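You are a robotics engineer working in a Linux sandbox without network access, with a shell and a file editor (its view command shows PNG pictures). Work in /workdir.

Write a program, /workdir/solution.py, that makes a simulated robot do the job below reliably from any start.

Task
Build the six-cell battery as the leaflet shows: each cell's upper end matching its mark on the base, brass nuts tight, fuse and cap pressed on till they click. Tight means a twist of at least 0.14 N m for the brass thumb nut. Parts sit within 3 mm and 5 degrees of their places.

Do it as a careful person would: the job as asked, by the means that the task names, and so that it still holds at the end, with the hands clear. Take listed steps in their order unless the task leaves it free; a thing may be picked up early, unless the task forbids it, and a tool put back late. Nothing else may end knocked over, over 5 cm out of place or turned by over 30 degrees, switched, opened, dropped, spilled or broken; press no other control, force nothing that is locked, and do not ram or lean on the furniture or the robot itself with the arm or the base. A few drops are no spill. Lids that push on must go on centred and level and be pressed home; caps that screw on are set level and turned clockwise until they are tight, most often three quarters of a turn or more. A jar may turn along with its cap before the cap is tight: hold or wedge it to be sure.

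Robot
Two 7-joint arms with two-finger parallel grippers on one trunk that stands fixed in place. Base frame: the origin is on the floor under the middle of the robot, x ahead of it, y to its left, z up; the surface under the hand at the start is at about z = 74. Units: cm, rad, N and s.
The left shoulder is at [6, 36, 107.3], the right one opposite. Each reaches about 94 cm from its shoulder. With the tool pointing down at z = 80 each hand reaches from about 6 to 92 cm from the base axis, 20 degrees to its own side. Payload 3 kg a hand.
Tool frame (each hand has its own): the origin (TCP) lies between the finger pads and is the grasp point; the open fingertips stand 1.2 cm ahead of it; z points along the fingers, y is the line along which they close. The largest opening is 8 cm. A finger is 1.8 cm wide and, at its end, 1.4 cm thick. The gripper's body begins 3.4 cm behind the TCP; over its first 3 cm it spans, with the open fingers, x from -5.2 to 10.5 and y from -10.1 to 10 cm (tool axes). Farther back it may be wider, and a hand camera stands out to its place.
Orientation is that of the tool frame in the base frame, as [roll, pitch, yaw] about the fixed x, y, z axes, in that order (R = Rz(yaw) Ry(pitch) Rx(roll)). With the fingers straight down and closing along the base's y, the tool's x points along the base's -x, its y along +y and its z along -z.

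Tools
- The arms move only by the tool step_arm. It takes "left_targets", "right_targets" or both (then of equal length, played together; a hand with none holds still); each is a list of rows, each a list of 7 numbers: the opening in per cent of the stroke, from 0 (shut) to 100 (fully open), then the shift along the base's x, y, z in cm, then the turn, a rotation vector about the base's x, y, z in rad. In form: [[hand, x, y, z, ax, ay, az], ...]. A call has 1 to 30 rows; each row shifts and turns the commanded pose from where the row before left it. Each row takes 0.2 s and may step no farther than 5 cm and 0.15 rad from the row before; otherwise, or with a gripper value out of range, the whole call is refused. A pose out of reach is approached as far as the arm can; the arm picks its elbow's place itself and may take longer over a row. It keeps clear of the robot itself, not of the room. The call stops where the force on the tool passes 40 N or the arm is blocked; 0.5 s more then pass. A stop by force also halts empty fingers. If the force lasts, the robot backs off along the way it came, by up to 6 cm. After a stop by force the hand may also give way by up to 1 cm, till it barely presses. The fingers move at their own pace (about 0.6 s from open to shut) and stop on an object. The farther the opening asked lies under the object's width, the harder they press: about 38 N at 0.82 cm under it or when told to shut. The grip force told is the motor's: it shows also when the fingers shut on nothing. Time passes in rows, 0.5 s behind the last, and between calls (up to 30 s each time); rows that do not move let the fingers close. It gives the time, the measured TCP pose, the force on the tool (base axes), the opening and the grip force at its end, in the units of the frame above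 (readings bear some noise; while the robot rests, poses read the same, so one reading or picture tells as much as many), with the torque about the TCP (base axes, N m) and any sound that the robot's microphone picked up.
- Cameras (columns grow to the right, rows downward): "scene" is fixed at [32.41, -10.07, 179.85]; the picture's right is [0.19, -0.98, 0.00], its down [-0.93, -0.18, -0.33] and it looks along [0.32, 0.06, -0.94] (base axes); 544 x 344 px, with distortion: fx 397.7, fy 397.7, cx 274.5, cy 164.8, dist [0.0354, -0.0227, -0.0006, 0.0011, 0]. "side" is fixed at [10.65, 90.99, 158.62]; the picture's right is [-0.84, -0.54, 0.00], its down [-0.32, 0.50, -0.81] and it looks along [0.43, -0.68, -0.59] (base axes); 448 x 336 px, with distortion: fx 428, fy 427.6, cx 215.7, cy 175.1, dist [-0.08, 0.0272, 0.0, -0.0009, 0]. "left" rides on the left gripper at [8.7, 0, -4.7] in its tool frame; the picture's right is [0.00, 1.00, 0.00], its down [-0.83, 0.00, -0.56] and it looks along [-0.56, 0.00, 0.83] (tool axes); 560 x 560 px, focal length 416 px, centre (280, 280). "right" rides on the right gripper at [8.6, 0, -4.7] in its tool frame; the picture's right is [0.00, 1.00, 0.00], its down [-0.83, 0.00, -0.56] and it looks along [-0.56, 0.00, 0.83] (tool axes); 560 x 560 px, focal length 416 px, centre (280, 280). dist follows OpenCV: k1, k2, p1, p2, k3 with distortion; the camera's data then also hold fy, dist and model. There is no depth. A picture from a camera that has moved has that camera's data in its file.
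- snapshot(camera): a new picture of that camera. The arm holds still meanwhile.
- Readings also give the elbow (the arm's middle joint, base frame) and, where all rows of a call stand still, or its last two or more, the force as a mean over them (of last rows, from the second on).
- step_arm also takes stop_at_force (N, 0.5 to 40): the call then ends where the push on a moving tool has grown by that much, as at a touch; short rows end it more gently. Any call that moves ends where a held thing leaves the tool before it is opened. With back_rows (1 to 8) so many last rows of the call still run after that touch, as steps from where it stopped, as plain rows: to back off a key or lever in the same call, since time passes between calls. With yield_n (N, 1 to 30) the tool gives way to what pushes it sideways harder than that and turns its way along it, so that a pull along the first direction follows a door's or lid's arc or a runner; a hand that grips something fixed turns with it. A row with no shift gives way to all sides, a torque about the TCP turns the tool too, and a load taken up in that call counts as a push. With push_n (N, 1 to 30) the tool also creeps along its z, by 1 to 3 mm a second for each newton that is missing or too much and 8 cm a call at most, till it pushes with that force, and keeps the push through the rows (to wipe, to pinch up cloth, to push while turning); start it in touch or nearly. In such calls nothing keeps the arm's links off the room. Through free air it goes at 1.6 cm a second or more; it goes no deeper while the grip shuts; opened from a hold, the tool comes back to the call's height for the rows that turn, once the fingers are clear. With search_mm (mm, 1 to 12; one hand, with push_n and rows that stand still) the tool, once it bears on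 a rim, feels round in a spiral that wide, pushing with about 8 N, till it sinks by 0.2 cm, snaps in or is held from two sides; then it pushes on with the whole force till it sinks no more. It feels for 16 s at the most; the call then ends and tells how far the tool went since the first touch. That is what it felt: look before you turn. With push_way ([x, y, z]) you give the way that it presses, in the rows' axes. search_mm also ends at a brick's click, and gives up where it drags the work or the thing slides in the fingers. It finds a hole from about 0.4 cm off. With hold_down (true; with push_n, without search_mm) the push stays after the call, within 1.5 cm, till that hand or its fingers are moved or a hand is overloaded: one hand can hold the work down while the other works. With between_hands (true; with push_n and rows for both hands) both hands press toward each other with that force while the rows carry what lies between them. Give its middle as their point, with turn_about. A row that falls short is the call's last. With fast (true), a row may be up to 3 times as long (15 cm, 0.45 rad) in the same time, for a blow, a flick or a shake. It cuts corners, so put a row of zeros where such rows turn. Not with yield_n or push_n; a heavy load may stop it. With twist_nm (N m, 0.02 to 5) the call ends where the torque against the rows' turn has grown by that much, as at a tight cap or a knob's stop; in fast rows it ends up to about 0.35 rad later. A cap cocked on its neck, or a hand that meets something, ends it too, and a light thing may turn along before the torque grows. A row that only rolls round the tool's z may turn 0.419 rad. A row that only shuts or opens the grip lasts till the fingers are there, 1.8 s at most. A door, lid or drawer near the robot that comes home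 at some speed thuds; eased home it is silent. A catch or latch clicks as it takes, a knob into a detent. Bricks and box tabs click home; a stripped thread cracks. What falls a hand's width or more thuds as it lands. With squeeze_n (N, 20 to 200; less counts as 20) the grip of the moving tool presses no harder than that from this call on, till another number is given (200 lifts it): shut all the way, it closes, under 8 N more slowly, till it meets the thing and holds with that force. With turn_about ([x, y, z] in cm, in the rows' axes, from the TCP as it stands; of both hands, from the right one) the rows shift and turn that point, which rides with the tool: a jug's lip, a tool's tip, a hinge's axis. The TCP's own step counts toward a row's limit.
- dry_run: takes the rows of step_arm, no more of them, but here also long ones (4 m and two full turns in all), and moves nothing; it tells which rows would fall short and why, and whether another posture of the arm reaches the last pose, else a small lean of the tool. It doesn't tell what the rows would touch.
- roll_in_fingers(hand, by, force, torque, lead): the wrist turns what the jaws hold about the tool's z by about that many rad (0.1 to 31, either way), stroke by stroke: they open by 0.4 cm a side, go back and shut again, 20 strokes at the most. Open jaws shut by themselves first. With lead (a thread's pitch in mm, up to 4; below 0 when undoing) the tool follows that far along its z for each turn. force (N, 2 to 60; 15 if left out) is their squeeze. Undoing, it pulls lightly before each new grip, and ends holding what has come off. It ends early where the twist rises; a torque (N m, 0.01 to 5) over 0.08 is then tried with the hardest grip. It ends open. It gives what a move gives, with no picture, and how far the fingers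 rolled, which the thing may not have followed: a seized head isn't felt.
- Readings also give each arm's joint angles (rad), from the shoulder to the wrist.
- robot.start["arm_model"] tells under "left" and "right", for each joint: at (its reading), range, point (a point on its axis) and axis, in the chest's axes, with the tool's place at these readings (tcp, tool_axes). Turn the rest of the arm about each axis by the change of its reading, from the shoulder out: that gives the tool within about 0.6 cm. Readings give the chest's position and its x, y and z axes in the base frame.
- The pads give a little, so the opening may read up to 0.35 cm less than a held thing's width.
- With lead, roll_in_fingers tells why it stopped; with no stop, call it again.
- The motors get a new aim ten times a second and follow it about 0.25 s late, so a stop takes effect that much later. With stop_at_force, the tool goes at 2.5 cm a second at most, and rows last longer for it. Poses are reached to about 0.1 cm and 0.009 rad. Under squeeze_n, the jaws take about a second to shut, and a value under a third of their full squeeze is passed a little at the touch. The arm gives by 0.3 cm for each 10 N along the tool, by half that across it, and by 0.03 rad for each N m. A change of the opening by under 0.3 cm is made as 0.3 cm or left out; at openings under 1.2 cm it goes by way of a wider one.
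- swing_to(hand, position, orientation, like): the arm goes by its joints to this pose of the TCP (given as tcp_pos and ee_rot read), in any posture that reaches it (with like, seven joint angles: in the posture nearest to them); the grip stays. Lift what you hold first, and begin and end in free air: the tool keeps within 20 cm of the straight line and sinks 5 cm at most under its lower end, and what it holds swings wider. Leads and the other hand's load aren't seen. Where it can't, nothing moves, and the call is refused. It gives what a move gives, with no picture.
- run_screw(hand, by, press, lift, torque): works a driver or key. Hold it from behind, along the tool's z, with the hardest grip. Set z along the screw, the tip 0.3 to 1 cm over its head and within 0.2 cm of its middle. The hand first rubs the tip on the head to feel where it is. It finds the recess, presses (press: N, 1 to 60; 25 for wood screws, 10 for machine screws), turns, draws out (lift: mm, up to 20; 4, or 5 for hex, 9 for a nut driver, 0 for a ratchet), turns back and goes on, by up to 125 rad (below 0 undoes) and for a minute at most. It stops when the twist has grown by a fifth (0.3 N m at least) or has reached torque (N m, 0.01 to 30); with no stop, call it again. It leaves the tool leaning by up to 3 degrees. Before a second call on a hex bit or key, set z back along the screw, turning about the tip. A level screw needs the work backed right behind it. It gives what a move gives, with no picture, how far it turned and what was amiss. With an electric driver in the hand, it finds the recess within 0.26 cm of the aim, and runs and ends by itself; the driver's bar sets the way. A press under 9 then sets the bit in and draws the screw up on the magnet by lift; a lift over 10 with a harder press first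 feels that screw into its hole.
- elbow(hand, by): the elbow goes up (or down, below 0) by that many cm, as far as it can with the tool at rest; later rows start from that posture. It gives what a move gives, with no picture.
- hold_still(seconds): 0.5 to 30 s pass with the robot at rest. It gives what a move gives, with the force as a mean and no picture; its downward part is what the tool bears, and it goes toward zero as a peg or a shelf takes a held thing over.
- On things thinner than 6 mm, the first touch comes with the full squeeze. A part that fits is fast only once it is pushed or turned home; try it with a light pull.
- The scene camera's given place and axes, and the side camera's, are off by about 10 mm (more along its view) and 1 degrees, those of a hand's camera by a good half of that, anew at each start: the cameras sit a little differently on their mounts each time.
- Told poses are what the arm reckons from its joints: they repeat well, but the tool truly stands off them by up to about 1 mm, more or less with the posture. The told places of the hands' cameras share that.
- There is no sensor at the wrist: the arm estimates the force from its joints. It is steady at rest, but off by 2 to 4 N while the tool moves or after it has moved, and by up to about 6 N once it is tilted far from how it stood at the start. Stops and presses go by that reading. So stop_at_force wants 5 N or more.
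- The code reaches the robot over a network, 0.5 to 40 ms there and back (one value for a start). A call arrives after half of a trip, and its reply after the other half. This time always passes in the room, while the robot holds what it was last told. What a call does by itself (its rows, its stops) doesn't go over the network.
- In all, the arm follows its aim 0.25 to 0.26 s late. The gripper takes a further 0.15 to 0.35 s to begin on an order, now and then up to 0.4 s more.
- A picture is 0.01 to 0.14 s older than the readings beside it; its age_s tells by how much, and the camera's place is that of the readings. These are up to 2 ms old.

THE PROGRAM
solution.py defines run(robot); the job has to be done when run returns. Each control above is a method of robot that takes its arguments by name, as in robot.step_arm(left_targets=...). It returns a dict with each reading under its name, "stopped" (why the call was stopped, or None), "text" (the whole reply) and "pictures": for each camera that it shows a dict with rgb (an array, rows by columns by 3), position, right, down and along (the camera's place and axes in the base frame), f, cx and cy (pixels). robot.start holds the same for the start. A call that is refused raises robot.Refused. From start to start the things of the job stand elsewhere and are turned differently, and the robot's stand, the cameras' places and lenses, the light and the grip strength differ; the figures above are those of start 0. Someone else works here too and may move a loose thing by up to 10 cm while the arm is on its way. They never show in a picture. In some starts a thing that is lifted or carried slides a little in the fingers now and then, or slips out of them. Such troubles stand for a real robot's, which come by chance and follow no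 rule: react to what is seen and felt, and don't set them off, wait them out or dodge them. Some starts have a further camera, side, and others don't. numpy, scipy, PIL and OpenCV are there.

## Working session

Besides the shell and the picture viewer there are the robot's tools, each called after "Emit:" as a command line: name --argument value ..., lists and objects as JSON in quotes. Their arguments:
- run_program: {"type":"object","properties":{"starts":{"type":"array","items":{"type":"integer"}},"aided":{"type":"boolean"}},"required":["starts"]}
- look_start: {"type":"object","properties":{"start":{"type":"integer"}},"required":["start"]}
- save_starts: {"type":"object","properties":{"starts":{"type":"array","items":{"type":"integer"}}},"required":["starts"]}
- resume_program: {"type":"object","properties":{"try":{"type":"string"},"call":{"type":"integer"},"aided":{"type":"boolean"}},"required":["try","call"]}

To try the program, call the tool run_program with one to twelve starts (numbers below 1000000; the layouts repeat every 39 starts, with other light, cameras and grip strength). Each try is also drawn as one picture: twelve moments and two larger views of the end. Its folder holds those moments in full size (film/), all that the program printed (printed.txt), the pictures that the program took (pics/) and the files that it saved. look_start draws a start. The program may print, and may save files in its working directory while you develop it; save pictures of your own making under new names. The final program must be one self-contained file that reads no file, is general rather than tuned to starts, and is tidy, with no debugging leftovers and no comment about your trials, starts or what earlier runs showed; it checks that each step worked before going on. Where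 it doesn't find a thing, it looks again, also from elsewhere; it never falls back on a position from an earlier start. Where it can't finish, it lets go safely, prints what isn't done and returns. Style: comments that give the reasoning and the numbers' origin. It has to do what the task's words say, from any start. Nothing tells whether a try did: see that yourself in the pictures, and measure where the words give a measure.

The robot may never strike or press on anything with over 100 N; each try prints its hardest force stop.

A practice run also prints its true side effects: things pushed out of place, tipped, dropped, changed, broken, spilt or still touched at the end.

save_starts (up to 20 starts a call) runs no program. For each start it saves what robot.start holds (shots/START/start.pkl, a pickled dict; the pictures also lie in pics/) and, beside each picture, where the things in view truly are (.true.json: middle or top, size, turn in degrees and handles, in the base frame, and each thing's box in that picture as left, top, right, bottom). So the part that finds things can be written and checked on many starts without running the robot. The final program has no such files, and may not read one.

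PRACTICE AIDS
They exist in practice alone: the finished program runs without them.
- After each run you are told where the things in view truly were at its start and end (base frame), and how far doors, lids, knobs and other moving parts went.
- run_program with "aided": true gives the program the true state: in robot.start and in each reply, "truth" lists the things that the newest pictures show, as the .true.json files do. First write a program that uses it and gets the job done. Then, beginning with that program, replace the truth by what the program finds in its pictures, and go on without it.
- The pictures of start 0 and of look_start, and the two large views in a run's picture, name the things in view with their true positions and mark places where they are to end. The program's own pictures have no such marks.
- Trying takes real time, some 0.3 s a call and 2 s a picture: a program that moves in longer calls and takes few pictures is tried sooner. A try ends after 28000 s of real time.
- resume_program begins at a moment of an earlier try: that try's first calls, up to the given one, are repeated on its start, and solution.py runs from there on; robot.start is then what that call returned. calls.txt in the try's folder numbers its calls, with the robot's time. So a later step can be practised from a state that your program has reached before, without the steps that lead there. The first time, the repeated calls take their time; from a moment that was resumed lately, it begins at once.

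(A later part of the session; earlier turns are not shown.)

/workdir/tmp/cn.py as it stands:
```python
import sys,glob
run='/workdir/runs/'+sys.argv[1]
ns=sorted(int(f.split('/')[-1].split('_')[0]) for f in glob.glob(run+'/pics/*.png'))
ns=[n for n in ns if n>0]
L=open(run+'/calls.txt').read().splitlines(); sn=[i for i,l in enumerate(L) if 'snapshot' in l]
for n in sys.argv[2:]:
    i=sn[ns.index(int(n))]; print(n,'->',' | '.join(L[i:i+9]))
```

```bash
cd /workdir && cat > solution.py <<'EOF'
def run(robot):
    print(robot.start.get('text'))
    for cam in ('scene', 'left', 'right'):
        robot.snapshot(camera=cam)
    try:
        robot.snapshot(camera='side')
    except robot.Refused:
        pass
EOF
cat src/i_build.py
```

```text
# ---------------------------------------------------------------------------
# Building the battery
# ---------------------------------------------------------------------------

# The posts' thread moves a nut by this much for each turn; a stroke uses most of the wrist's range.
PITCH, NUT_STROKE = 0.08, 300 * DEG
# The TCP over a nut's underside, so that the fingertips keep 2 mm off the cover, and the opening round it.
NUT_GRIP, NUT_OPENING = 1.4 * EZ, 3.0
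# The twist that the task asks for. The wrist's estimate of it wanders by 0.1 N m, so it can only
# tell a seated nut from a free one.
TIGHT = 0.14
# Where a part is aimed when it didn't go in: off by most of the 1 mm that the chamfers catch, and
# first across the line of closing, which is the way that the camera looks and measures worst.
# Each row is for one hold: a part that is set down and taken afresh is known best.
AIMS = [[(0, 0), (0.09, 0), (-0.09, 0)], [(0, 0), (0, 0.09), (0, -0.09)], [(0, 0), (0.18, 0), (-0.18, 0)]]


class Job(Handling):
    def __init__(self, robot):
        super().__init__(robot)
        # Whether the bench has to be looked over, and whether this step's part has been let go in its place.
        self.stale, self.released = True, False
        self.tight, self.misses = False, 0

    def locate(self, views, hidden_by=(), firm=False):
        """Measure the battery. Once the cover is on, it is the top that matters, not the base.

        firm takes its height and level as known, which leaves less doubt about its place."""
        battery = self.bench.battery
        covered = any(step.kind is COVER for step in STEPS[:self.done])
        # Cells lean in their pockets, and their edges would tilt the fit by that.
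        cells = [prism for step in STEPS if step.kind in CELLS for prism in step.shape]
        shape = [prism.unpainted() if prism in cells else prism
                 for prism in battery.kind.shape if prism.high > 8.9 or not covered]
        hidden_by = [*hidden_by, *self.bench.hiding(battery)]
        guess = level((*battery.pose[:2, 3], TABLE), yaw_of(battery.pose))
        spread = np.array([1, 1, 0.002, 1e-4, 1e-4, 0.1] if firm else [1, 1, 0.5, 0.015, 0.015, 0.1])
        narrow = (0.6, 0.3, 0.15, 0.07, 0.05)
        # Turning a nut may have swung the battery clockwise about that post.
        swung = [guess @ level((x, 0, 0), -angle * DEG) @ pose((-x, 0, 0))
                 for angle in (4, 9, 15) * covered for x in (-POST_X, POST_X)]
        where, score = guess, 0.0
        for start, reaches in [(guess, narrow), (guess, (1.8, 1.2, *narrow)), *[(start, narrow) for start in swung]]:
            found = confirm(battery.kind, views, start, spread * reaches[0], reaches, hidden_by,
                            start @ pose((0, 0, 9 * covered)), shape)
            where, score = max((where, score), found, key=lambda fit: fit[1])
            if score > (PLAIN if covered else 2 * PRESENT):
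                break
        log('LOCATE', len(views), round(score, 2), round(score, 2), where[:3, 3], difference(battery.pose, where))  #DBG
        if score < PRESENT:
            raise Trouble('the battery is no longer where it was')
        battery.pose = where

    def height_of(self, step, where):
        """How high the higher foot of a part stands over the base's underside."""
        return apply(inverse(self.bench.battery.pose), step.feet(where))[:, 2].max()

    def put_on(self, arm, step):
        """Put the part in the hand in its place. False if that can't be done as it is held."""
        battery = self.bench.battery
        for aim in AIMS[self.misses % len(AIMS)]:
            # A small part that was not taken squarely from a flat top is measured poorly,
            # so it is only tried like that when taking it afresh has not helped.
            if step.kind in SMALL and not arm.load.square and self.misses < 3:
                break
            put = self.bench.best_put(arm, step)
            log('PUT', arm.side, step.kind.name, aim, put)  #DBG
            if not put:
                return False
            spin, release = put

            def tool_at(z):
                tool = step.place(battery.pose, z, spin) @ inverse(arm.held)
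                return shifted(tool, aim[0] * np.cross(tool[:3, 1], EZ) + aim[1] * tool[:3, 1])

            over = max(step.mouth, POST_TOP) + 1.0
            views = self.views_from(arm, tool_at(over) @ pose((0, 0, -2.5)), 6)
            self.locate(views, firm=step.kind in SMALL)
            self.go(arm, tool_at(over))
            self.measure_load(arm)
            arm.move(tool_at(over))
            if not arm.move(tool_at(step.mouth + 0.45), pace=1, stop_at_force=8):
                continue
            # Part and battery are now in one picture, so the camera's errors are the same for both.
            self.locate([*views, self.measure_load(arm)], firm=step.kind in SMALL)
            arm.settle(tool_at(step.mouth + 0.45), step.feet(arm.held))
            log('AT', apply(inverse(battery.pose), step.feet(arm.pose @ arm.held)).ravel())  #DBG
            # The arm gives by 0.03 cm for each newton, so it is aimed that much past the seat.
            last = release if release > step.seat else step.seat - 0.03 * step.force - 0.1
            first = step.mouth - 2 * step.bite if step.kind.long else last
            self.rig.heard = ''
            arm.move(shifted(arm.aim, (first - step.mouth - 0.45) * EZ), pace=0.2, stop_at_force=step.force)
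            # A strip that has missed a post swings in the fingers with hardly any force, so look.
            self.measure_load(arm)
            height = self.height_of(step, arm.pose @ arm.held)
            log('IN', round(height, 2), self.rig.clicked)  #DBG
            if height < step.mouth - step.bite or self.rig.clicked:
                if step.kind.long:
                    now = self.height_of(step, arm.aim @ arm.held)
                    arm.move(shifted(arm.aim, (last - now) * EZ), pace=0.5, stop_at_force=step.force)
                    log('DOWN TO', round(self.height_of(step, arm.pose @ arm.held), 2))  #DBG
                self.released = True
                if step.kind is NUT:
                    # Of the 0.5 cm down to the cover, half is enough to have it safely on the thread.
                    arm.load = None
                    self.run_down(arm, self.stroke(arm, (arm.pose @ arm.held)[:3, 3], NUT_STROKE)[0], 0.2)
                self.let_go(arm)
                return True
            arm.move(shifted(arm.aim, 1.5 * EZ), pace=0.5)
        self.misses += 1
        return False

    def over_battery(self, step, z, yaws=(0, 1, 2, 3), x=None):
        """The handiest arm and upright tool pose at a height over a step's place, clear of the posts.

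        yaws are the quarter turns against the battery that the tool may stand at."""
        battery, relief = self.bench.battery.pose, self.bench.relief()
        options = []
        for arm, k in itertools.product(self.arms, yaws):
            place = apply(battery, (step.x if x is None else x, 0, z))
            tool = pose(place, tool_axes(yaw_of(battery) + k * np.pi / 2))
            if arm.might_reach(tool) and headroom(relief.wide, apply(tool, HAND)) > 0.1:
                turn_to = abs(arm.wrist_turn(tool) - arm.wrist_turn(arm.aim))
                options.append((strain(arm, tool) + 0.1 * turn_to + arm.parked, arm, tool))
        if not options:
            raise Trouble(f'no hand can get over the {step.kind.name}')
        return min(options, key=lambda option: option[0])[1:]

    def seen_on(self, step, proof=0.6):
        """The pose in which this step's part is seen on the battery, or None. proof scales the score asked for."""
        battery, kind = self.bench.battery, step.kind
        arm, tool = self.over_battery(step, max(step.seat, 5) + 9.5, yaws=(1, 3) if kind in (FUSE, CAP) else (0, 2))
        arm.opening = STROKE
        views = self.views_from(arm, tool, 6)
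        self.locate(views, Part(kind, step.place(battery.pose, step.seat)).solids(), kind in (FUSE, CAP))
        hidden_by = [prism.solid(battery.pose, -0.06) for prism in battery.kind.shape]
        best = None, 0.0
        for z in np.arange(step.seat, step.mouth + 0.1, 0.4):
            guess = step.place(battery.pose, z)
            where, share = fit(kind.shape, views, guess, [0.1, 0.1, 0.3, 0.02, 0.05, 0.02 if kind.alike else 0.001],
                               (0.25, 0.12, 0.06), hidden_by, guess @ inverse(step.upright))
            # The battery is full of edges, so here the paint counts in full.
            best = max(best, (where, share * painted_share(kind, views, where, hidden_by)), key=lambda fit: fit[1])
            if best[1] > 1.9 * kind.floor:
                break
        log('SEEN', kind.name, round(best[1], 2), best[0] is not None and apply(inverse(battery.pose), step.feet(best[0])).ravel())  #DBG
        return best[0] if best[1] > proof * kind.floor else None

    def press(self, step, where, force):
        """Push a part home with the shut fingertips, a strip at its higher end."""
        feet = apply(inverse(self.bench.battery.pose), step.feet(where))
        x = 4 * np.sign(feet[feet[:, 2].argmax(), 0]) if step.kind.long else step.x
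        x = FUSE_X if step.kind is BOARD and x > 0 else x
        top = max(prism.high for prism in step.shape if np.abs(prism.points[:, 0] - x).min() < 1.1)
        arm, tool = self.over_battery(step, top + TIP, yaws=(1, 3) if step.kind in (FUSE, CAP) else (0, 2), x=x)
        above = shifted(tool, (feet[:, 2].max() - step.seat + 0.8) * EZ)
        arm.opening = 0
        self.go(arm, above)
        arm.move(above, stop_at_force=8)
        arm.move(shifted(tool, -(0.03 * force + 0.1) * EZ), pace=0.2, stop_at_force=force)
        log('PRESSED', force, round(arm.pose[2, 3] - tool[2, 3], 2), self.rig.clicked)  #DBG
        arm.move(above)

    def check(self, step):
        """Whether this step's part is in its place, after pressing it home if need be."""
        for force in (20, 28, 34, None):
            where = self.seen_on(step)
            if where is None:
                return False
            over = self.height_of(step, where) - step.seat
            over -= QUICK * (step.kind is NUT)  #DBG
            # A nut is tightened later, and the next strip pushes the link strip down. A catch takes
            # hold up to 2.5 mm over its seat, and the height is measured to a millimetre or so.
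            caught = step.kind in (FUSE, CAP) and self.rig.clicked
            seated = over < {NUT: 0.42, LINK: 2.0}.get(step.kind, 0.36 if caught else 0.22)
            if seated and (caught or step.kind not in (FUSE, CAP) or force is None):
                return True
            if force and step.kind is NUT:
                self.screw_down(step, 0.25)
            elif force:
                self.press(step, where, force)
        raise Failure(f'the {step.kind.name} stays {over:.1f} cm over its seat')

    def see_nut(self, arm, guess):
        """The nut between the open fingers: the middle of its underside."""
        view = arm.look()
        where, score = confirm(NUT, [view], pose(guess), [0.2, 0.2, 0.1, 0.003, 0.003, 0.001], (0.25, 0.12, 0.05, 0.03))
        log('NUT', round(score, 2), apply(inverse(self.bench.battery.pose), where[:3, 3]))  #DBG
        if score < 0.7 * PRESENT:
            raise Trouble('the nut is not where it was')
        # One view tells the height poorly, but the nut can't be under its seat.
        return np.maximum(where[:3, 3], (-np.inf, -np.inf, self.bench.battery.pose[2, 3] + NUT_SEAT))

    def grip_nut(self, arm, nut, angle, squeeze):
        """Shut the fingers on the nut, with the wrist turned back for a stroke of that angle."""
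        arm.move(pose(nut + NUT_GRIP, arm.aim[:3, :3]))
        arm.move(pose(nut + NUT_GRIP, arm.upright(nut, angle / 2)))
        arm.grip(0, squeeze_n=squeeze)

    def stroke(self, arm, nut, angle, pace=0.41, twist=0.3):
        """Turn the nut in the fingers clockwise and open them.

        Gives where the nut is then, and whether the twist stopped the stroke."""
        # 4 N from above make the thread catch. A row that only rolls the tool may turn 0.419 rad.
        arm.move(shifted(arm.aim, -0.12 * EZ))
        count = int(angle / pace) + 1
        before = arm.pose  #DBG
        free = arm.follow([arm.aim @ level((0, 0, 0), angle * (k + 1) / count) for k in range(count)], twist_nm=twist)
        log('STROKE', round(angle, 2), free, round(wrap(yaw_of(before) - yaw_of(arm.pose)), 2), arm.reading('gripper_force'))  #DBG
        arm.grip(NUT_OPENING)
        return self.see_nut(arm, nut - PITCH * angle / (2 * np.pi) * EZ), not free

    def run_down(self, arm, nut, depth):
        """Screw the nut between the open fingers so much further down its post.

        The lightest grip slips on a seated nut before the battery turns along."""
        count = int(depth / PITCH * 2 * np.pi / NUT_STROKE + 0.9)
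        for _ in range(count):
            if QUICK: break  #DBG
            angle = min(depth / PITCH * 2 * np.pi / count, NUT_STROKE)
            self.grip_nut(arm, nut, angle, 20)
            nut, _ = self.stroke(arm, nut, angle)
        return nut

    def reach_for_nut(self, step):
        """Bring open fingers round a nut on its post, to close across the battery.

        Gives the arm, the nut's place and its gap over the cover."""
        where = self.seen_on(step)
        if where is None:
            raise Trouble('a nut was not seen on its post')
        arm, across = self.over_battery(step, step.seat + 1.4, yaws=(0, 2))
        tool = pose(where[:3, 3] + NUT_GRIP, across[:3, :3])
        arm.opening = NUT_OPENING
        self.go(arm, tool)
        arm.move(tool, pace=1, stop_at_force=8)
        return arm, self.see_nut(arm, where[:3, 3]), self.height_of(step, where) - step.seat

    def screw_down(self, step, gap):
        """Screw a nut down till about that gap is left under it."""
        arm, nut, now = self.reach_for_nut(step)
        self.run_down(arm, nut, now - gap)
        self.let_go(arm)
        return True

    def try_twist(self, arm, nut, twist):
        """A stroke with the hardest grip; a short one, as the battery may turn along from 0.25 N m on."""
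        self.grip_nut(arm, nut, 0, 200)
        return self.stroke(arm, nut, 0.7, 0.14, twist)

    def seat(self, step):
        """Run a nut down till a clear twist has stopped the wrist twice.

        A weak grip may slip first, but six rounds are 4 mm, which is more than the gap can be."""
        arm, nut, gap = self.reach_for_nut(step)
        nut, stops = self.run_down(arm, nut, gap + PITCH / 4), 0
        for _ in range(6):
            nut, stopped = self.try_twist(arm, nut, TIGHT + 0.08)
            truth(self, 'nut')  #DBG
            stops += stopped
            if stops == 2:
                break
            if not stopped:
                nut = self.run_down(arm, nut, 0.8 * PITCH)
        self.let_go(arm)
        return True

    def pressed_stroke(self, arm, nut, across):
        """Turn a seated nut by 0.4 rad while the fingertips press the cover down on both sides of it.

        Gives where the nut is then, and whether the press held: after a jolt the arm gives way."""
        # 2 mm round the nut leave 4 mm of each fingertip on the cover.
        arm.opening = opening = 2.4
        arm.move(pose(nut + NUT_GRIP, arm.aim[:3, :3]))
        arm.move(pose(nut + NUT_GRIP, turn(0.2 * EZ) @ across))
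        # Aimed 3 mm past the touch, the arm presses with 6 to 10 N. With much more,
        # or with a grip of over 36 N, the fingers drag the battery round.
        arm.move(at_height(arm.aim, TABLE + NUT_SEAT + TIP - 0.3), pace=0.15)
        arm.move(at_height(arm.aim, arm.pose[2, 3] - 0.3))
        log('PRESS', arm.reading('ft_force'), arm.pose[2, 3])  #DBG
        arm.grip(0, squeeze_n=36)
        held = not self.rig.readings['stopped']
        arm.follow([arm.aim @ level((0, 0, 0), 0.1 * k) for k in range(1, 5)])
        log('PRESS', arm.reading('ft_force'), arm.pose[2, 3], arm.width, arm.reading('gripper_force'))  #DBG
        arm.grip(opening)
        arm.move(at_height(arm.aim, nut[2] + NUT_GRIP[2]))
        truth(self, 'nut')  #DBG
        return self.see_nut(arm, nut), held

    def tighten(self, step):
        """Turn a seated nut on, well past the twist asked for, and feel that it holds.

        The pads slip at about 0.0065 N m for each newton of grip, which leaves a weak hand no margin.
        Pressing the cover takes load off the nut, so that it turns further, and the cover springs
        back against it. The light grip leaves 0.12 N m, and every 20 degrees add some 0.05."""
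        arm, nut, gap = self.reach_for_nut(step)
        across = arm.aim[:3, :3]
        nut, strokes = self.run_down(arm, nut, max(gap, 0.8 * PITCH)), 0
        truth(self, 'nut')  #DBG
        for _ in range(5):
            nut, held = self.pressed_stroke(arm, nut, across)
            strokes += held
            if strokes == 3:
                break
        felt = any(self.try_twist(arm, nut, TIGHT)[1] for _ in range(3))
        truth(self, 'nut')  #DBG
        self.let_go(arm)
        if not felt:
            raise Trouble('a nut still turns freely')
        return True

    def see_seated(self, step):
        """See that a nut is down on the cover, as a jammed one resists too; the height is good to a millimetre."""
        where = self.seen_on(step)
        if where is None or self.height_of(step, where) > step.seat + 0.15:
            self.screw_down(step, 0)
            raise Trouble('a nut did not come down on the cover')
        return True

    def tighten_nuts(self):
        """The stack rests on the cells, 2 cm inside the posts, so one nut alone would lever its far
        end up. Hence the two nuts take turns, and neither is tightened before both are seated."""
        first, second = [step for step in STEPS if step.kind is NUT]
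        if QUICK: self.tight = True; return  #DBG
        self.persist(lambda: self.screw_down(second, PITCH / 2))
        for work, step in itertools.product((self.seat, self.see_seated, self.tighten), (first, second)):
            self.persist(lambda: work(step))
        self.tight = True

    def fetch(self, step, parts):
        """One move toward having one of the parts in a hand."""
        pick = self.bench.next_pick(step, parts)
        # After three grasps in a row have failed, the part must lie against something that the maps don't show.
        cost = pick[0] if pick and self.bench.setbacks < 3 else np.inf
        if cost > 4 * self.bench.DETOUR:
            drag = next(filter(None, map(self.bench.best_drag, parts)), None)
            log('DRAG', pick and pick[0], drag and (drag[0], drag[1].side, drag[2][:3, 3], drag[2][:3, 2], drag[3]))  #DBG
            if drag and drag[0] + 3 * self.bench.DETOUR < cost:
                self.stale, self.bench.setbacks = True, 0
                return self.drag(*drag[1:])
        if not pick:
            raise Trouble(f'there is no way to take the {parts[0].kind.name}')
        _, arm, grasp = pick
        log('PICK', round(pick[0], 2), arm.side, grasp.part.kind.name)  #DBG
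        if grasp.part.inspected:
            self.take(arm, grasp)
        else:
            self.inspect(arm, grasp)

    def set_aside(self, arm, step):
        """Set the part in the hand down. A strip that was not taken from its top changes hands first."""
        way = arm.load.kind.long and arm.held[2, 2] > -0.3 and meeting(arm)
        if way:
            self.hand_over(arm, *way)
            arm = self.holder()
        spot = self.bench.staging_spot(arm, step)
        if not spot:
            raise Trouble(f'there is no room to set the {arm.load.kind.name} down')
        log('STAGE', round(spot[0], 2))  #DBG
        self.set_down(arm, spot[1])

    def holder(self):
        return next((arm for arm in self.arms if arm.load), None)

    def place_base(self):
        """One move toward having the base where both hands can work on it. True when it is."""
        if RESUME: return True  #DBG
        site = self.bench.better_site()
        if site and not site[1].part.inspected:
            self.inspect(*site[:2])
            return False
        if site:
            arm, grasp, tool = site
            self.take(arm, grasp)
            try:
                self.set_down(arm, tool)
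            finally:
                self.stale = True
        return True

    def clear_site(self):
        """One move toward having no part so near the base that the battery would hem it in."""
        if RESUME: return True  #DBG
        if self.holder():
            self.set_aside(self.holder(), None)
            return False
        parts = [part for part in self.bench.hemmed_in() if self.bench.any_pick(part, self.bench.relief(part))]
        if parts:
            self.fetch(None, parts)
        return not parts

    def advance(self):
        """One move toward the next step's part being in its place. True when it is."""
        step, arm = STEPS[self.done], self.holder()
        if self.released:
            if not self.check(step):
                self.released = False
                raise Trouble(f'the {step.kind.name} did not stay in its place')
            self.done, self.released, self.misses, self.rig.heard = self.done + 1, False, 0, ''
            self.bench.battery.kind = BUILT[self.done]
            truth(self, step.kind.name)  #DBG
            return True
        if not arm:
            parts = [part for part in self.bench.loose if part.kind is step.kind]
            if not parts:
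                raise Trouble(f'the {step.kind.name} was not found')
            # A toppled one comes first, before the battery grows and hems it in.
            self.fetch(step, [part for part in parts if toppled(part.pose)] or parts)
        elif arm.load.kind is not step.kind or not self.put_on(arm, step):
            self.set_aside(arm, step)
        return False

    def look_over(self):
        """Survey the bench. The next part may have slipped out of the fingers right into its place."""
        step, bench, hands = STEPS[self.done], self.bench, [arm.pose[:2, 3] for arm in self.arms]
        self.survey([step] * self.released)
        place = apply(step.place(bench.battery.pose, step.seat), step.kind.middle)
        there = [part for part in bench.loose if part.kind is step.kind and distance(part.middle, place) < 1]
        # If a hand has just been over that place, a find elsewhere may be something else of the part's colour.
        over = self.surveys > 1 and any(distance(hand, place[:2]) < 5 for hand in hands)
        if (there or over or self.missing(step.kind)) and not (self.released or self.holder()):
            self.released = self.seen_on(step, 1.5) is not None
            bench.loose = [part for part in bench.loose if not (self.released and part in there)]
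        self.stale = False

    def persist(self, move):
        """Repeat a move until it says that it is done, looking the bench over after any trouble.

        Twenty troubles are five surveys from each of the places; more would show nothing new."""
        troubles = []
        for _ in range(100):
            checkpoint(self)  #DBG
            try:
                if self.stale:
                    self.look_over()
                for arm in self.arms:
                    arm.straighten()
                if move():
                    return
            # A ValueError is a measurement that had nothing to go on, such as a fit with no view of its part.
            except (Trouble, ValueError, self.rig.robot.Refused) as trouble:
                log('TROUBLE', trouble, __import__('traceback').format_exc() * isinstance(trouble, ValueError))  #DBG
                truth(self, 'all')  #DBG
                self.stale = True
                troubles.append(str(trouble))
                if len(troubles) == 20:
                    break
                print(f'Looking again, as {trouble}.')
        raise Failure(troubles[-1] if troubles else 'the moves led nowhere')

    def build(self):
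        self.persist(self.place_base)
        self.persist(self.clear_site)
        for step in STEPS[self.done:]:
            if step.kind is FUSE and not self.tight:
                self.tighten_nuts()
            self.persist(self.advance)

    def withdraw(self):
        """Set down whatever a hand still holds, and take both hands well clear."""
        for attempt in range(6):
            arm = self.holder()
            try:
                if arm and attempt < 3:
                    self.set_aside(arm, None)
                elif arm:
                    # With no better spot, the part goes back to where it was taken from.
                    self.set_down(arm, arm.load.pose @ inverse(arm.held))
                else:
                    for arm in sorted(self.arms, key=lambda arm: arm.parked):
                        arm.park()
                    return
            except (Trouble, ValueError, self.rig.robot.Refused) as trouble:
                print(f'While withdrawing: {trouble}.')
```

Emit:
resume_program --try "059_start281" --call 1091

```text
start 281: the program ran to its end; ended at 1139 s after 4 calls; force stops 1, the hardest at 40 N; side effects: none; picture: runs/060_start281/film.png
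truly, at the start (base frame, cm): battery base middle [65.4, -0.1, 79.4], turned -96.0 degrees; link strip middle [48.9, 22.1, 75.7], turned -94.0 degrees; black cell holder middle [60.9, 21.4, 76.0], turned -94.0 degrees; grey cell holder middle [41.1, 12.5, 75.7], turned 89.0 degrees; contact board middle [66.8, 21.0, 76.4], turned -94.0 degrees; battery cover middle [54.9, 21.7, 75.9], turned -94.0 degrees; lithium cell middle [44.5, -17.4, 77.5], turned -47.0 degrees; lithium cell middle [66.8, -20.8, 78.1], turned -87.0 degrees; lithium cell middle [47.8, -5.5, 77.5], turned 54.0 degrees; lithium cell middle [71.7, -15.4, 78.1], turned -87.0 degrees; lithium cell middle [46.8, -23.6, 77.5], turned 40.0 degrees; lithium cell middle [67.1, -26.0, 78.1], turned -87.0 degrees; brass thumb nut middle [46.9, 2.7, 74.6], turned -138.0 degrees; brass thumb nut middle [72.6, 8.6, 74.6], turned -38.0 degrees; purple fuse middle [52.0, 5.1, 74.4], turned 125.0 degrees; red socket cap middle [85.0, -28.5, 74.8], turned -9.0 degrees
truly, at the end (base frame, cm): battery base middle [64.5, 0.8, 79.4], turned -107.0 degrees; link strip middle [64.4, 0.8, 75.3], turned -107.0 degrees; black cell holder middle [64.5, 0.8, 76.2], turned -107.0 degrees; grey cell holder middle [64.5, 0.8, 82.2], turned 73.0 degrees; contact board middle [64.5, 0.8, 83.8], turned -107.0 degrees; battery cover middle [64.5, 0.8, 83.5], turned -107.0 degrees; lithium cell middle [66.4, 6.5, 79.1], turned -51.0 degrees; lithium cell middle [65.6, 4.3, 79.1], turned -74.0 degrees; lithium cell middle [63.4, -2.6, 79.1], turned 51.0 degrees; lithium cell middle [62.8, -4.9, 79.1], turned -89.0 degrees; lithium cell middle [64.9, 2.0, 79.1], turned 54.0 degrees; lithium cell middle [64.1, -0.3, 79.1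], turned -74.0 degrees; brass thumb nut middle [66.9, 8.6, 84.6], turned 53.0 degrees; brass thumb nut middle [62.0, -7.1, 84.6], turned 177.0 degrees; purple fuse middle [63.6, -2.2, 84.9], turned 73.0 degrees; red socket cap middle [85.0, -28.5, 74.8], turned -9.0 degrees
time_s: 1139.3
left_tcp_pos: [40.04, 49.99, 109.99]
left_ee_rot: [-3.138, 0.0, 3.141]
left_ft_force: [-0.8, -0.7, -0.2]
left_wrist_torque: [0.12, -0.19, 0.21]
left_width: 4.12
left_gripper_force: 0.1
left_joint angles: [-0.389, -0.583, -0.002, 2.559, 0.002, 1.168, -0.391]
left_elbow: [-3.8, 31.99, 138.21]
right_tcp_pos: [83.92, -30.03, 80.78]
right_ee_rot: [-3.096, 0.131, -2.232]
right_ft_force: [-0.3, 0.8, -1.8]
right_wrist_torque: [-0.05, -0.18, 0.21]
right_width: 3.4
right_gripper_force: 0.0
right_joint angles: [-0.086, 1.037, 0.223, 1.192, -0.164, 0.81, -0.782]
right_elbow: [37.29, -36.81, 116.5]
right joints allow a turn about the tool's z of: [3.142, -3.142]
chest position: [0.0, -0.02, 107.29]
chest axes: [[1.0, 0.0, 0.0], [0.0, 1.0, 0.0], [0.0, 0.0, 1.0]]
stops so far: 1, the hardest at 40 N
stopped in row 11 (right hand): the force on the tool passed its limit at 40 N (the readings are from after the stop); the commanded pose is now the measured one
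```

```bash
cd /workdir && cp old/final_4.py solution.py && ls runs/060_start281 runs/060_start281/pics | head -30
```

```text
runs/060_start281:
calls.txt
film
film.png
pics
printed.txt
solution.py

runs/060_start281/pics:
1147_scene.json
1147_scene.png
1148_left.json
1148_left.png
1149_right.json
1149_right.png
1150_side.json
1150_side.png
```

```bash
cd /workdir && python3 -c "
from PIL import Image
import glob
fs=['runs/060_start281/pics/1147_scene.png','runs/060_start281/pics/1149_right.png','runs/060_start281/pics/1150_side.png']
ims=[Image.open(f).convert('RGB') for f in fs]
ims=[im.resize((int(im.width*700/im.height),700)) for im in ims]
W=Image.new('RGB',(ims[0].width+ims[1].width,1400))
W.paste(ims[0],(0,0));W.paste(ims[1],(ims[0].width,0));W.paste(ims[2],(0,700))
W.save('pics/a.png')"; ls runs/059_start281/pics | tail -150 | head -5; python3 tmp/cn.py 059_start281 1140 2>&1 | tail -2
```

```text
628_right.json
628_right.png
631_right.json
631_right.png
633_right.json
         ~~~~~~~~^^^^^^^^
ValueError: 1140 is not in list
```

View /workdir/pics/a.png

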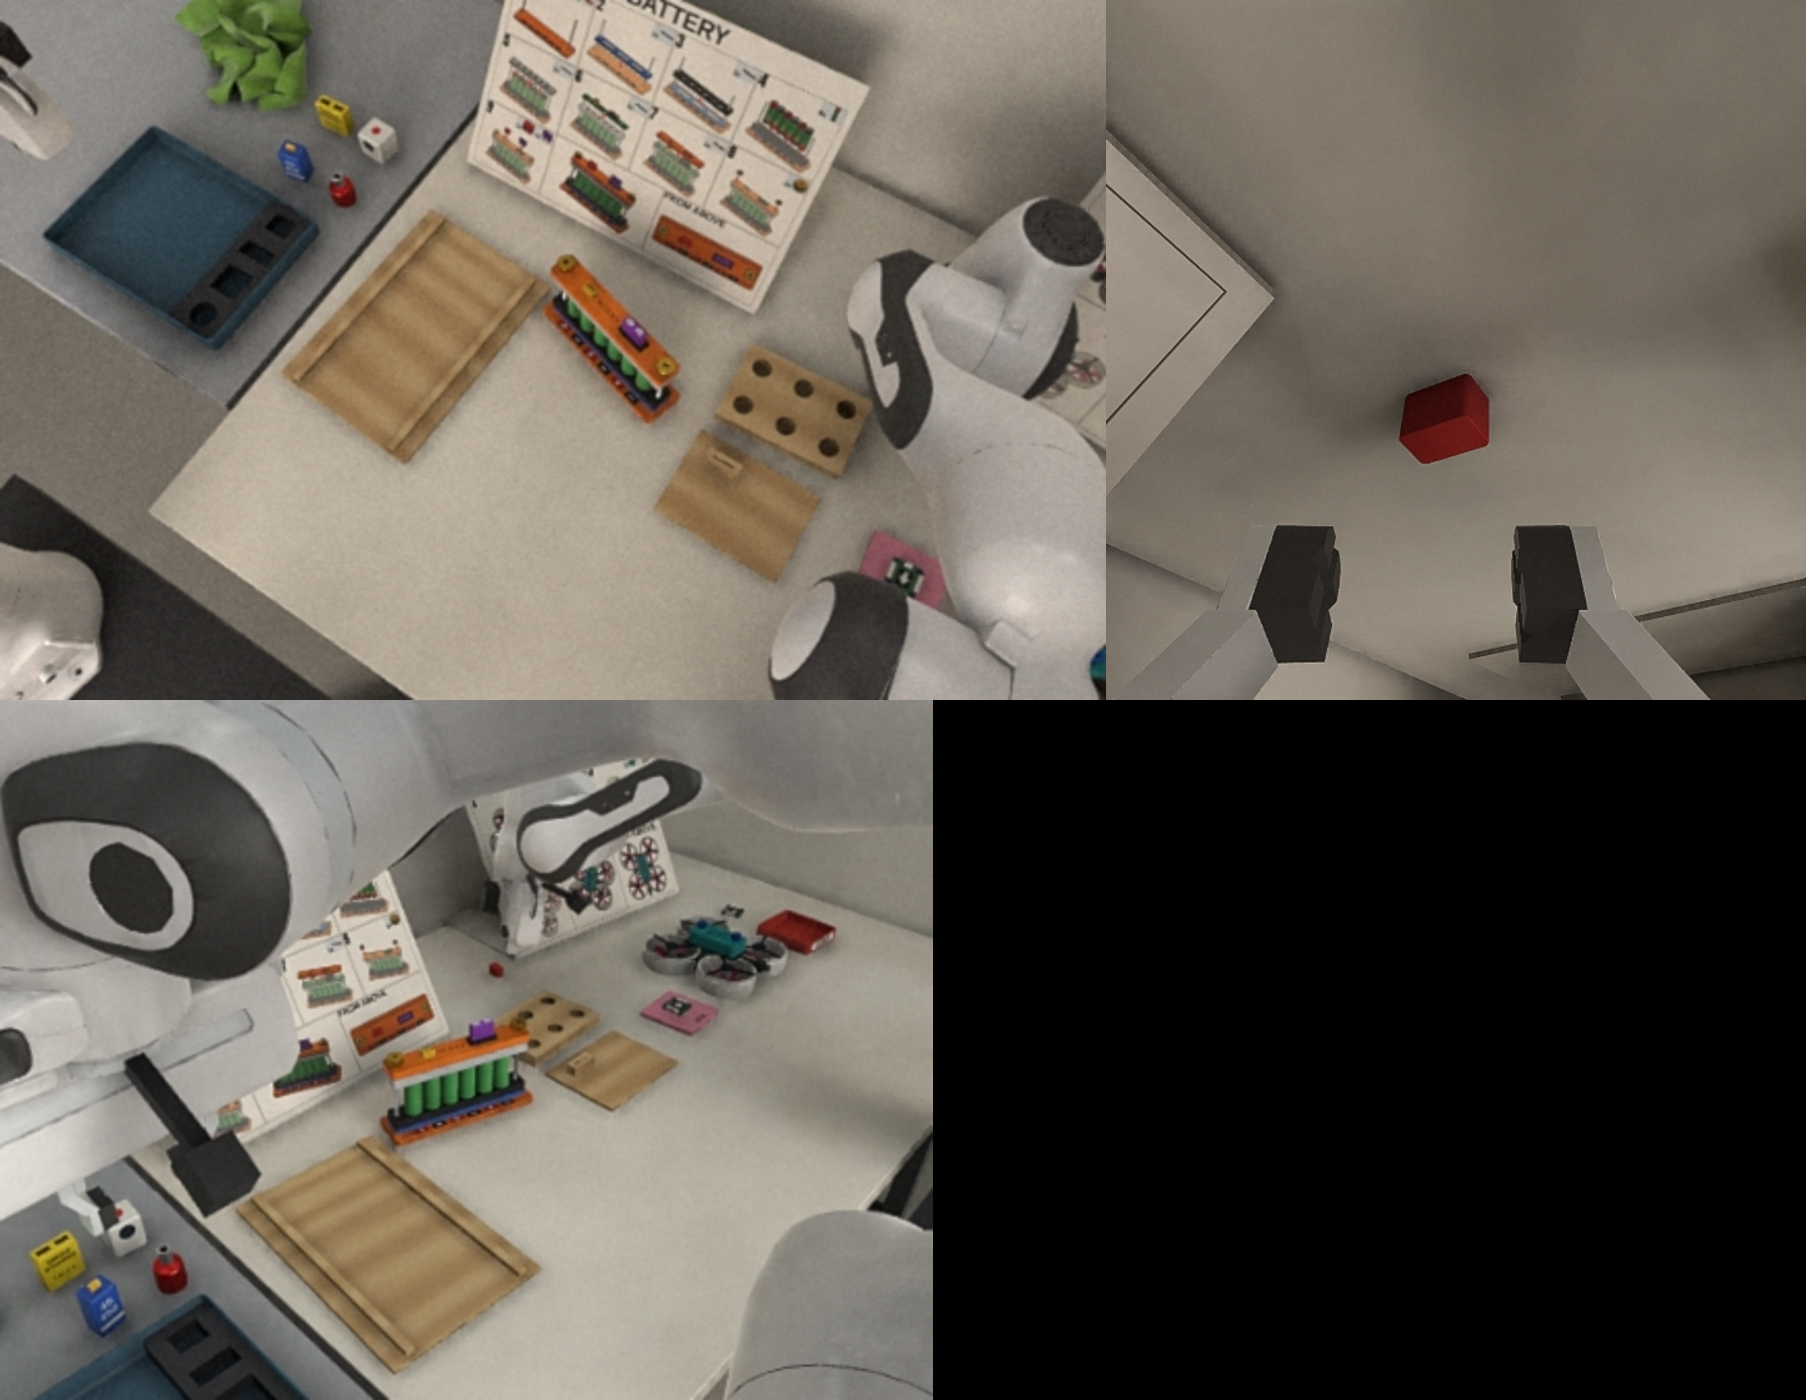

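```bash
cd /workdir && cat > tmp/probe.py <<'EOF'
def run(robot):
    print(robot.start.get('text'))
    for cam in ('scene', 'left', 'right'):
        robot.snapshot(camera=cam)
    try:
        robot.snapshot(camera='side')
    except robot.Refused:
        pass
EOF
cp tmp/probe.py solution.py; cat runs/059_start311/printed.txt; sed -n '895,912p;1205,1220p' runs/059_start311/calls.txt; wc -l runs/059_start311/calls.txt; cat runs/059_start303/printed.txt; sed -n '412,426p' runs/059_start303/calls.txt
```

```text
Looking again, as the nut is not where it was.
Looking again, as the cap is no longer where it was.
The battery is built.
895 1123.0 s step_arm
896 1126.2 s step_arm
897 1127.1 s step_arm
898 1127.8 s step_arm
899 1129.3 s step_arm
900 1130.7 s step_arm
901 1130.7 s snapshot
902 1131.4 s step_arm
903 1136.6 s step_arm
904 1137.9 s step_arm
905 1138.6 s step_arm
906 1142.6 s step_arm
907 1143.7 s step_arm
908 1143.8 s snapshot
909 1145.1 s step_arm
910 1149.5 s swing_to
911 1150.8 s step_arm
912 1152.5 s swing_to
1205 1472.2 s elbow
1206 1472.3 s dry_run
1207 1473.2 s step_arm
1208 1475.9 s swing_to
1209 1478.8 s step_arm
1210 1478.8 s snapshot
1211 1479.8 s step_arm
1212 1479.8 s snapshot
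1213 1482.1 s dry_run
1214 1483.8 s step_arm
1215 1484.5 s step_arm
1216 1484.5 s snapshot
1217 1486.0 s step_arm
1218 1487.6 s swing_to
1219 1489.1 s swing_to
1220 1489.1 s snapshot
1315 runs/059_start311/calls.txt
Looking again, as the plus cell slipped out of the fingers.
Looking again, as the fingers met something beside the plus cell.
Looking again, as the fingers met something beside the plus cell.
Looking again, as the fingers met something beside the plus cell.
Looking again, as the cover slipped out of the fingers.
Looking again, as the battery is no longer where it was.
The battery is built.
412 495.2 s snapshot
413 496.1 s step_arm
414 496.1 s snapshot
415 496.8 s dry_run
416 497.9 s step_arm
417 498.6 s step_arm
418 498.6 s snapshot
419 500.9 s step_arm
420 501.8 s step_arm
421 502.9 s step_arm
422 505.3 s step_arm
423 506.1 s step_arm
424 507.7 s step_arm
425 510.6 s swing_to
426 512.5 s swing_to
```

Emit:
resume_program --try "059_start303" --call 421

```text
start 303: the program ran to its end; ended at 502 s after 4 calls; force stops 0; side effects: none; picture: runs/061_start303/film.png
truly, at the start (base frame, cm): battery base middle [46.6, 9.7, 79.4], turned 55.0 degrees; link strip middle [75.1, 10.1, 74.3], turned 53.0 degrees; black cell holder middle [75.2, 32.2, 76.0], turned -90.0 degrees; grey cell holder middle [51.8, 37.4, 75.0], turned 125.0 degrees; contact board middle [81.2, 32.2, 76.4], turned -90.0 degrees; battery cover middle [69.2, 32.2, 75.9], turned -90.0 degrees; lithium cell middle [82.4, -11.4, 77.5], turned 162.0 degrees; lithium cell middle [72.9, -10.5, 78.1], turned -90.0 degrees; lithium cell middle [74.1, -26.1, 77.5], turned -73.0 degrees; lithium cell middle [78.1, -5.3, 78.1], turned -90.0 degrees; lithium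 cell middle [63.8, 12.6, 77.5], turned -139.0 degrees; lithium cell middle [72.9, -15.7, 78.1], turned -90.0 degrees; brass thumb nut middle [48.3, -11.6, 74.6], turned 108.0 degrees; brass thumb nut middle [84.5, 3.0, 74.6], turned -151.0 degrees; purple fuse middle [50.6, -3.8, 74.4], turned 38.0 degrees; red socket cap middle [58.3, -4.1, 75.4], turned 0.0 degrees
truly, at the end (base frame, cm): battery base middle [46.6, 9.8, 79.4], turned 55.0 degrees; link strip middle [46.6, 9.8, 75.3], turned 55.0 degrees; black cell holder middle [46.5, 9.8, 76.2], turned -125.0 degrees; grey cell holder middle [51.8, 37.4, 75.0], turned 125.0 degrees; contact board middle [81.2, 32.2, 76.4], turned -90.0 degrees; battery cover middle [69.2, 32.2, 75.9], turned -90.0 degrees; lithium cell middle [84.1, -14.6, 75.1], turned -152.0 degrees; lithium cell middle [47.2, 10.8, 79.1], turned 85.0 degrees; lithium cell middle [43.1, 4.9, 79.1], turned -78.0 degrees; lithium cell middle [63.8, 8.1, 77.5], turned -90.0 degrees; lithium cell middle [45.9, 8.7, 79.1], turned 156.0 degrees; lithium cell middle [44.5, 6.8, 79.1], turned 85.0 degrees; brass thumb nut middle [48.3, -11.6, 74.6], turned 108.0 degrees; brass thumb nut middle [84.5, 3.0, 74.6], turned -151.0 degrees; purple fuse middle [50.6, -3.8, 74.4], turned 38.0 degrees; red socket cap middle [58.3, -4.1, 75.4], turned 0.0 degrees
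time_s: 502.1
left_tcp_pos: [39.96, 49.99, 109.98]
left_ee_rot: [-3.14, 0.003, -3.14]
left_ft_force: [1.2, -1.1, -0.4]
left_mean force: [1.06, -1.06, -0.4]
left_wrist_torque: [0.2, -0.01, 0.06]
left_width: 7.97
left_gripper_force: 0.1
left_joint angles: [-0.387, -0.588, -0.003, 2.562, 0.0, 1.166, -0.389]
left_elbow: [-3.9, 32.0, 138.21]
right_tcp_pos: [83.16, -15.29, 78.67]
right_ee_rot: [3.133, 0.258, -2.636]
right_ft_force: [-0.7, 0.5, -0.3]
right_mean force: [-0.68, 0.5, -0.23]
right_wrist_torque: [-0.3, 0.3, -0.11]
right_width: 7.2
right_gripper_force: 0.0
right_joint angles: [0.112, 1.086, 0.202, 1.203, -0.154, 0.623, -0.206]
right_elbow: [37.29, -30.82, 114.9]
right joints allow a turn about the tool's z of: [2.618, -3.665]
chest position: [0.03, 0.0, 107.3]
chest axes: [[1.0, 0.0, 0.0], [0.0, 1.0, 0.0], [0.0, 0.0, 1.0]]
```

Emit:
resume_program --try "059_start303" --call 571

```text
start 303: the program ran to its end; ended at 691 s after 4 calls; force stops 0; side effects: none; picture: runs/062_start303/film.png
truly, at the start (base frame, cm): battery base middle [46.6, 9.7, 79.4], turned 55.0 degrees; link strip middle [75.1, 10.1, 74.3], turned 53.0 degrees; black cell holder middle [75.2, 32.2, 76.0], turned -90.0 degrees; grey cell holder middle [51.8, 37.4, 75.0], turned 125.0 degrees; contact board middle [81.2, 32.2, 76.4], turned -90.0 degrees; battery cover middle [69.2, 32.2, 75.9], turned -90.0 degrees; lithium cell middle [82.4, -11.4, 77.5], turned 162.0 degrees; lithium cell middle [72.9, -10.5, 78.1], turned -90.0 degrees; lithium cell middle [74.1, -26.1, 77.5], turned -73.0 degrees; lithium cell middle [78.1, -5.3, 78.1], turned -90.0 degrees; lithium cell middle [63.8, 12.6, 77.5], turned -139.0 degrees; lithium cell middle [72.9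, -15.7, 78.1], turned -90.0 degrees; brass thumb nut middle [48.3, -11.6, 74.6], turned 108.0 degrees; brass thumb nut middle [84.5, 3.0, 74.6], turned -151.0 degrees; purple fuse middle [50.6, -3.8, 74.4], turned 38.0 degrees; red socket cap middle [58.3, -4.1, 75.4], turned 0.0 degrees
truly, at the end (base frame, cm): battery base middle [46.6, 9.8, 79.4], turned 55.0 degrees; link strip middle [46.6, 9.8, 75.3], turned 55.0 degrees; black cell holder middle [46.5, 9.8, 76.2], turned -125.0 degrees; grey cell holder middle [51.8, 37.4, 75.0], turned 125.0 degrees; contact board middle [81.2, 32.2, 76.4], turned -90.0 degrees; battery cover middle [69.2, 32.2, 75.9], turned -90.0 degrees; lithium cell middle [84.2, -14.7, 75.0], turned -152.0 degrees; lithium cell middle [47.2, 10.8, 79.1], turned 85.0 degrees; lithium cell middle [43.1, 4.9, 79.1], turned -78.0 degrees; lithium cell middle [63.8, 8.1, 77.5], turned -90.0 degrees; lithium cell middle [45.9, 8.7, 79.1], turned 156.0 degrees; lithium cell middle [44.5, 6.8, 79.1], turned 85.0 degrees; brass thumb nut middle [48.3, -11.6, 74.6], turned 108.0 degrees; brass thumb nut middle [84.5, 3.0, 74.6], turned -151.0 degrees; purple fuse middle [50.6, -3.8, 74.4], turned 38.0 degrees; red socket cap middle [58.3, -4.1, 75.4], turned 0.0 degrees
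time_s: 691.0
left_tcp_pos: [39.98, 50.02, 109.97]
left_ee_rot: [3.14, 0.002, -3.14]
left_ft_force: [1.3, -0.3, 0.8]
left_wrist_torque: [0.01, 0.08, -0.08]
left_width: 7.97
left_gripper_force: 0.0
left_joint angles: [-0.387, -0.586, -0.002, 2.562, -0.003, 1.164, -0.387]
left_elbow: [-3.8, 32.0, 138.21]
right_tcp_pos: [83.66, -15.02, 78.58]
right_ee_rot: [3.129, 0.141, -2.625]
right_ft_force: [-0.4, 0.1, 0.5]
right_wrist_torque: [-0.24, 0.22, -0.17]
right_width: 7.2
right_gripper_force: 0.0
right_joint angles: [0.131, 1.185, 0.22, 0.974, -0.197, 0.869, -0.197]
right_elbow: [37.8, -30.0, 111.7]
right joints allow a turn about the tool's z of: [2.443, -3.665]
chest position: [0.02, 0.0, 107.3]
chest axes: [[1.0, 0.0, 0.0001], [0.0, 1.0, 0.0], [-0.0001, 0.0, 1.0]]
```

Emit:
resume_program --try "059_start311" --call 1214

```text
start 311: the program ran to its end; ended at 1504 s after 4 calls; force stops 1, the hardest at 40 N; side effects: pack base is still touched; picture: runs/063_start311/film.png
truly, at the start (base frame, cm): battery base middle [59.5, -3.9, 79.4], turned 173.0 degrees; link strip middle [58.2, 22.2, 75.7], turned -90.0 degrees; black cell holder middle [50.9, 15.8, 75.7], turned -107.0 degrees; grey cell holder middle [76.4, 2.3, 74.6], turned -83.0 degrees; contact board middle [72.5, 28.6, 76.4], turned 73.0 degrees; battery cover middle [64.2, 22.2, 75.9], turned -90.0 degrees; lithium cell middle [57.3, 2.8, 77.5], turned 63.0 degrees; lithium cell middle [68.2, -16.8, 78.1], turned -94.0 degrees; lithium cell middle [43.2, -13.8, 77.5], turned -156.0 degrees; lithium cell middle [73.7, -11.9, 78.1], turned -94.0 degrees; lithium cell middle [69.4, -28.3, 77.5], turned -51.0 degrees; lithium cell middle [67.9, -22.0, 78.1], turned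 -94.0 degrees; brass thumb nut middle [45.0, 8.8, 74.6], turned -155.0 degrees; brass thumb nut middle [50.3, -31.3, 74.6], turned -62.0 degrees; purple fuse middle [66.2, 6.0, 74.4], turned -46.0 degrees; red socket cap middle [45.9, -8.3, 74.8], turned 134.0 degrees
truly, at the end (base frame, cm): battery base middle [56.6, -12.3, 79.7], turned -177.0 degrees; link strip middle [56.6, -12.8, 75.6], turned 3.0 degrees; black cell holder middle [56.7, -12.6, 76.4], turned 3.0 degrees; grey cell holder middle [56.7, -11.9, 82.4], turned 3.0 degrees; contact board middle [65.9, -4.0, 80.3], turned 81.0 degrees; battery cover middle [64.2, 22.8, 75.9], turned -88.0 degrees; lithium cell middle [57.9, -12.1, 79.3], turned 172.0 degrees; lithium cell middle [55.5, -12.3, 79.3], turned -166.0 degrees; lithium cell middle [62.7, -11.9, 79.3], turned -52.0 degrees; lithium cell middle [50.7, -12.5, 79.3], turned -143.0 degrees; lithium cell middle [53.1, -12.4, 79.3], turned -96.0 degrees; lithium cell middle [60.3, -12.0, 79.3], turned -144.0 degrees; brass thumb nut middle [64.8, -11.2, 84.9], turned 149.0 degrees; brass thumb nut middle [58.1, 12.3, 75.0], turned -129.0 degrees; purple fuse middle [67.8, 8.3, 74.4], turned -39.0 degrees; small parts board middle [57.2, -23.0, 75.0], turned -96.0 degrees
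time_s: 1503.7
left_tcp_pos: [40.02, 50.03, 110.0]
left_ee_rot: [3.138, 0.002, -3.141]
left_ft_force: [2.0, -1.3, 0.9]
left_wrist_torque: [0.06, 0.18, -0.09]
left_width: 7.99
left_gripper_force: 0.0
left_joint angles: [-0.4, -0.588, 0.007, 2.562, 0.003, 1.164, -0.394]
left_elbow: [-3.8, 31.79, 138.2]
right_tcp_pos: [44.75, -6.8, 81.64]
right_ee_rot: [-3.134, -0.014, -2.372]
right_ft_force: [-0.6, 1.4, -1.6]
right_wrist_torque: [-0.29, -0.21, 0.19]
right_width: 3.67
right_gripper_force: 0.2
right_joint angles: [0.225, 0.346, 0.379, 2.424, -0.328, 0.428, 0.117]
right_elbow: [22.81, -29.0, 134.4]
right joints allow a turn about the tool's z of: [2.967, -4.189]
chest position: [0.02, 0.01, 107.31]
chest axes: [[1.0, 0.0, -0.0002], [0.0, 1.0, -0.0001], [0.0002, 0.0001, 1.0]]
stops so far: 1, the hardest at 40 N
stopped in row 2 (right hand): the force on the tool passed its limit at 40 N (the readings are from after the stop); the commanded pose is now the measured one
```

```bash
cd /workdir && cp old/final_4.py solution.py && grep -n "def brief" -A22 src/_dbg.py; grep -l "limit" runs/0[3-5]*/printed.txt 2>/dev/null | wc -l; grep -h -o -E "passed its limit at [0-9]+ N" runs/0[3-5]*/printed.txt | sort | uniq -c | sort -k6 -n | tail
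```

```text
8:def brief(r, a=None):
9-    sides = [s for s in ('left', 'right') if a is None or s + '_targets' in a or a.get('hand') == s]
10-    t = r.get('text', '')
11-    extra = [l for l in t.split('\n') if not _re.match(r'(left|right)[_ ]|time_s|chest', l)]
12-    return f"t={r.get('time_s')} " + ' '.join(f"{s[0].upper()}{r.get(s+'_tcp_pos')} F{r.get(s+'_ft_force')} w{r.get(s+'_width')} J{np.round(r.get(s+'_joint angles'),1).tolist()}" for s in sides) + ' | ' + ' / '.join(extra)[:700]
13-def keep(arm, picture):
14-    _KEPT.append(dict(side=arm.side, pic={k: v for k, v in picture.items() if k != 'rgb'}, tool=arm.pose, width=arm.width, mount=arm.camera.mount.copy(), seat=arm.camera.seat, white=arm.camera.white))
15-    _pickle.dump(_KEPT, open('kept.pkl', 'wb'))
16-    log('    picture', len(_KEPT) - 1, arm.side)
17-QUICK = False
18-def report(job):
19-    b = job.bench
20-    log('FOUND', ' '.join(f"{p.kind.name[:5]}{np.round(p.middle,1)}t{tilt_of(p.pose)/DEG:.0f}s{getattr(p,'score',0):.2f}" for p in (b.battery, *b.loose)))
21-    _pickle.dump(dict(parts=[(p.kind.name, p.pose) for p in (b.battery, *b.loose)], room=b.room.__dict__,
22-                      cameras={a.side: (a.camera.mount, a.camera.white) for a in job.arms}), open(f'bench{job.surveys}.pkl', 'wb'))
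23-def truth(job, word):
24-    r = job.rig.robot.snapshot(camera='scene')
25-    if 'truth' in r:
26-        log('TRUTH', ' '.join(f"{t['name'].replace('battery ','').replace('lithium ','').replace('brass thumb ','')}{t['centre']}y{t.get('yaw',0):.0f}t{t.get('tilt')}" for t in r['truth'] if any(w in t['name'] for w in (('battery base', 'link', 'cell', 'contact', 'battery cover', 'brass', 'fuse', 'socket cap') if word == 'all' else (word.split()[-1], 'battery base')))))
27-class Counting:
28-    def __init__(self, robot, first=0):
29-        self._robot, self.calls, self.Refused, self.start = robot, first, robot.Refused, robot.start
30-        globals()["_T0"] = _time.time()
0
```

```bash
cd /workdir && grep -h -o -E "stopped in row [0-9]+ \([a-z ]+\): [a-zA-Z' ]+[0-9]* ?N?" runs/*/printed.txt | sed -E 's/row [0-9]+ \([a-z ]+\)//' | sort | uniq -c | sort -rn | head; grep -c "stops so far" runs/0[3-5]*/printed.txt | grep -v ":0" | head -30; ls runs | cut -c1-3 | sort | uniq -c | tail -30; tail -3 runs/05[0-6]*/printed.txt | cut -c1-160 | head -60
```

```text
      2 stopped in : the force on the tool passed its limit at 40 N
      1 stopped in : the force on the tool changed by as much as was asked
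      1 034
      8 035
     12 036
      3 037
      4 038
     12 039
     12 040
      2 041
      2 042
     12 043
      1 044
      1 045
      4 046
     12 047
     12 048
     12 049
      1 050
      6 051
      8 052
      4 053
      1 054
      6 055
      7 056
     12 057
     12 058
     12 059
      1 060
      1 061
      1 062
      1 063tail: option used in invalid context -- 3
```

```bash
cd /workdir && sed -n 1,8p src/_dbg.py; ls runs/056*/ | head -20; grep -l "passed its limit" runs/*/*.txt | head -60
```

```text
import pickle as _pickle, time as _time, re as _re
np.set_printoptions(precision=3, suppress=True, linewidth=200)
_T0 = _time.time()
_KEPT = []
def log(*a):
    with open('log.txt', 'a') as f:
        print(f'{_time.time()-_T0:6.1f}', *a, file=f)
def brief(r, a=None):
runs/056_start151/:
bench1.pkl
bench2.pkl
bench3.pkl
calls.txt
film
film.png
kept.pkl
log.txt
pics
printed.txt
solution.py
state103.pkl
state1045.pkl
state1050.pkl
state1158.pkl
state1198.pkl
state122.pkl
state179.pkl
state184.pkl
runs/016_start36/log.txt
runs/036_start57/log.txt
runs/037_start58/log.txt
runs/040_start116/log.txt
runs/040_start78/log.txt
runs/040_start81/log.txt
runs/041_start116/log.txt
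runs/041_start43/log.txt
runs/042_start116/log.txt
runs/042_start43/log.txt
runs/043_start131/log.txt
runs/047_start122/log.txt
runs/047_start146/log.txt
runs/053_start127/log.txt
runs/053_start228/log.txt
runs/054_start217/log.txt
runs/055_start151/log.txt
runs/055_start216/log.txt
runs/055_start217/log.txt
runs/055_start220/log.txt
runs/055_start227/log.txt
runs/055_start228/log.txt
runs/056_start151/log.txt
runs/060_start281/printed.txt
runs/063_start311/printed.txt
```

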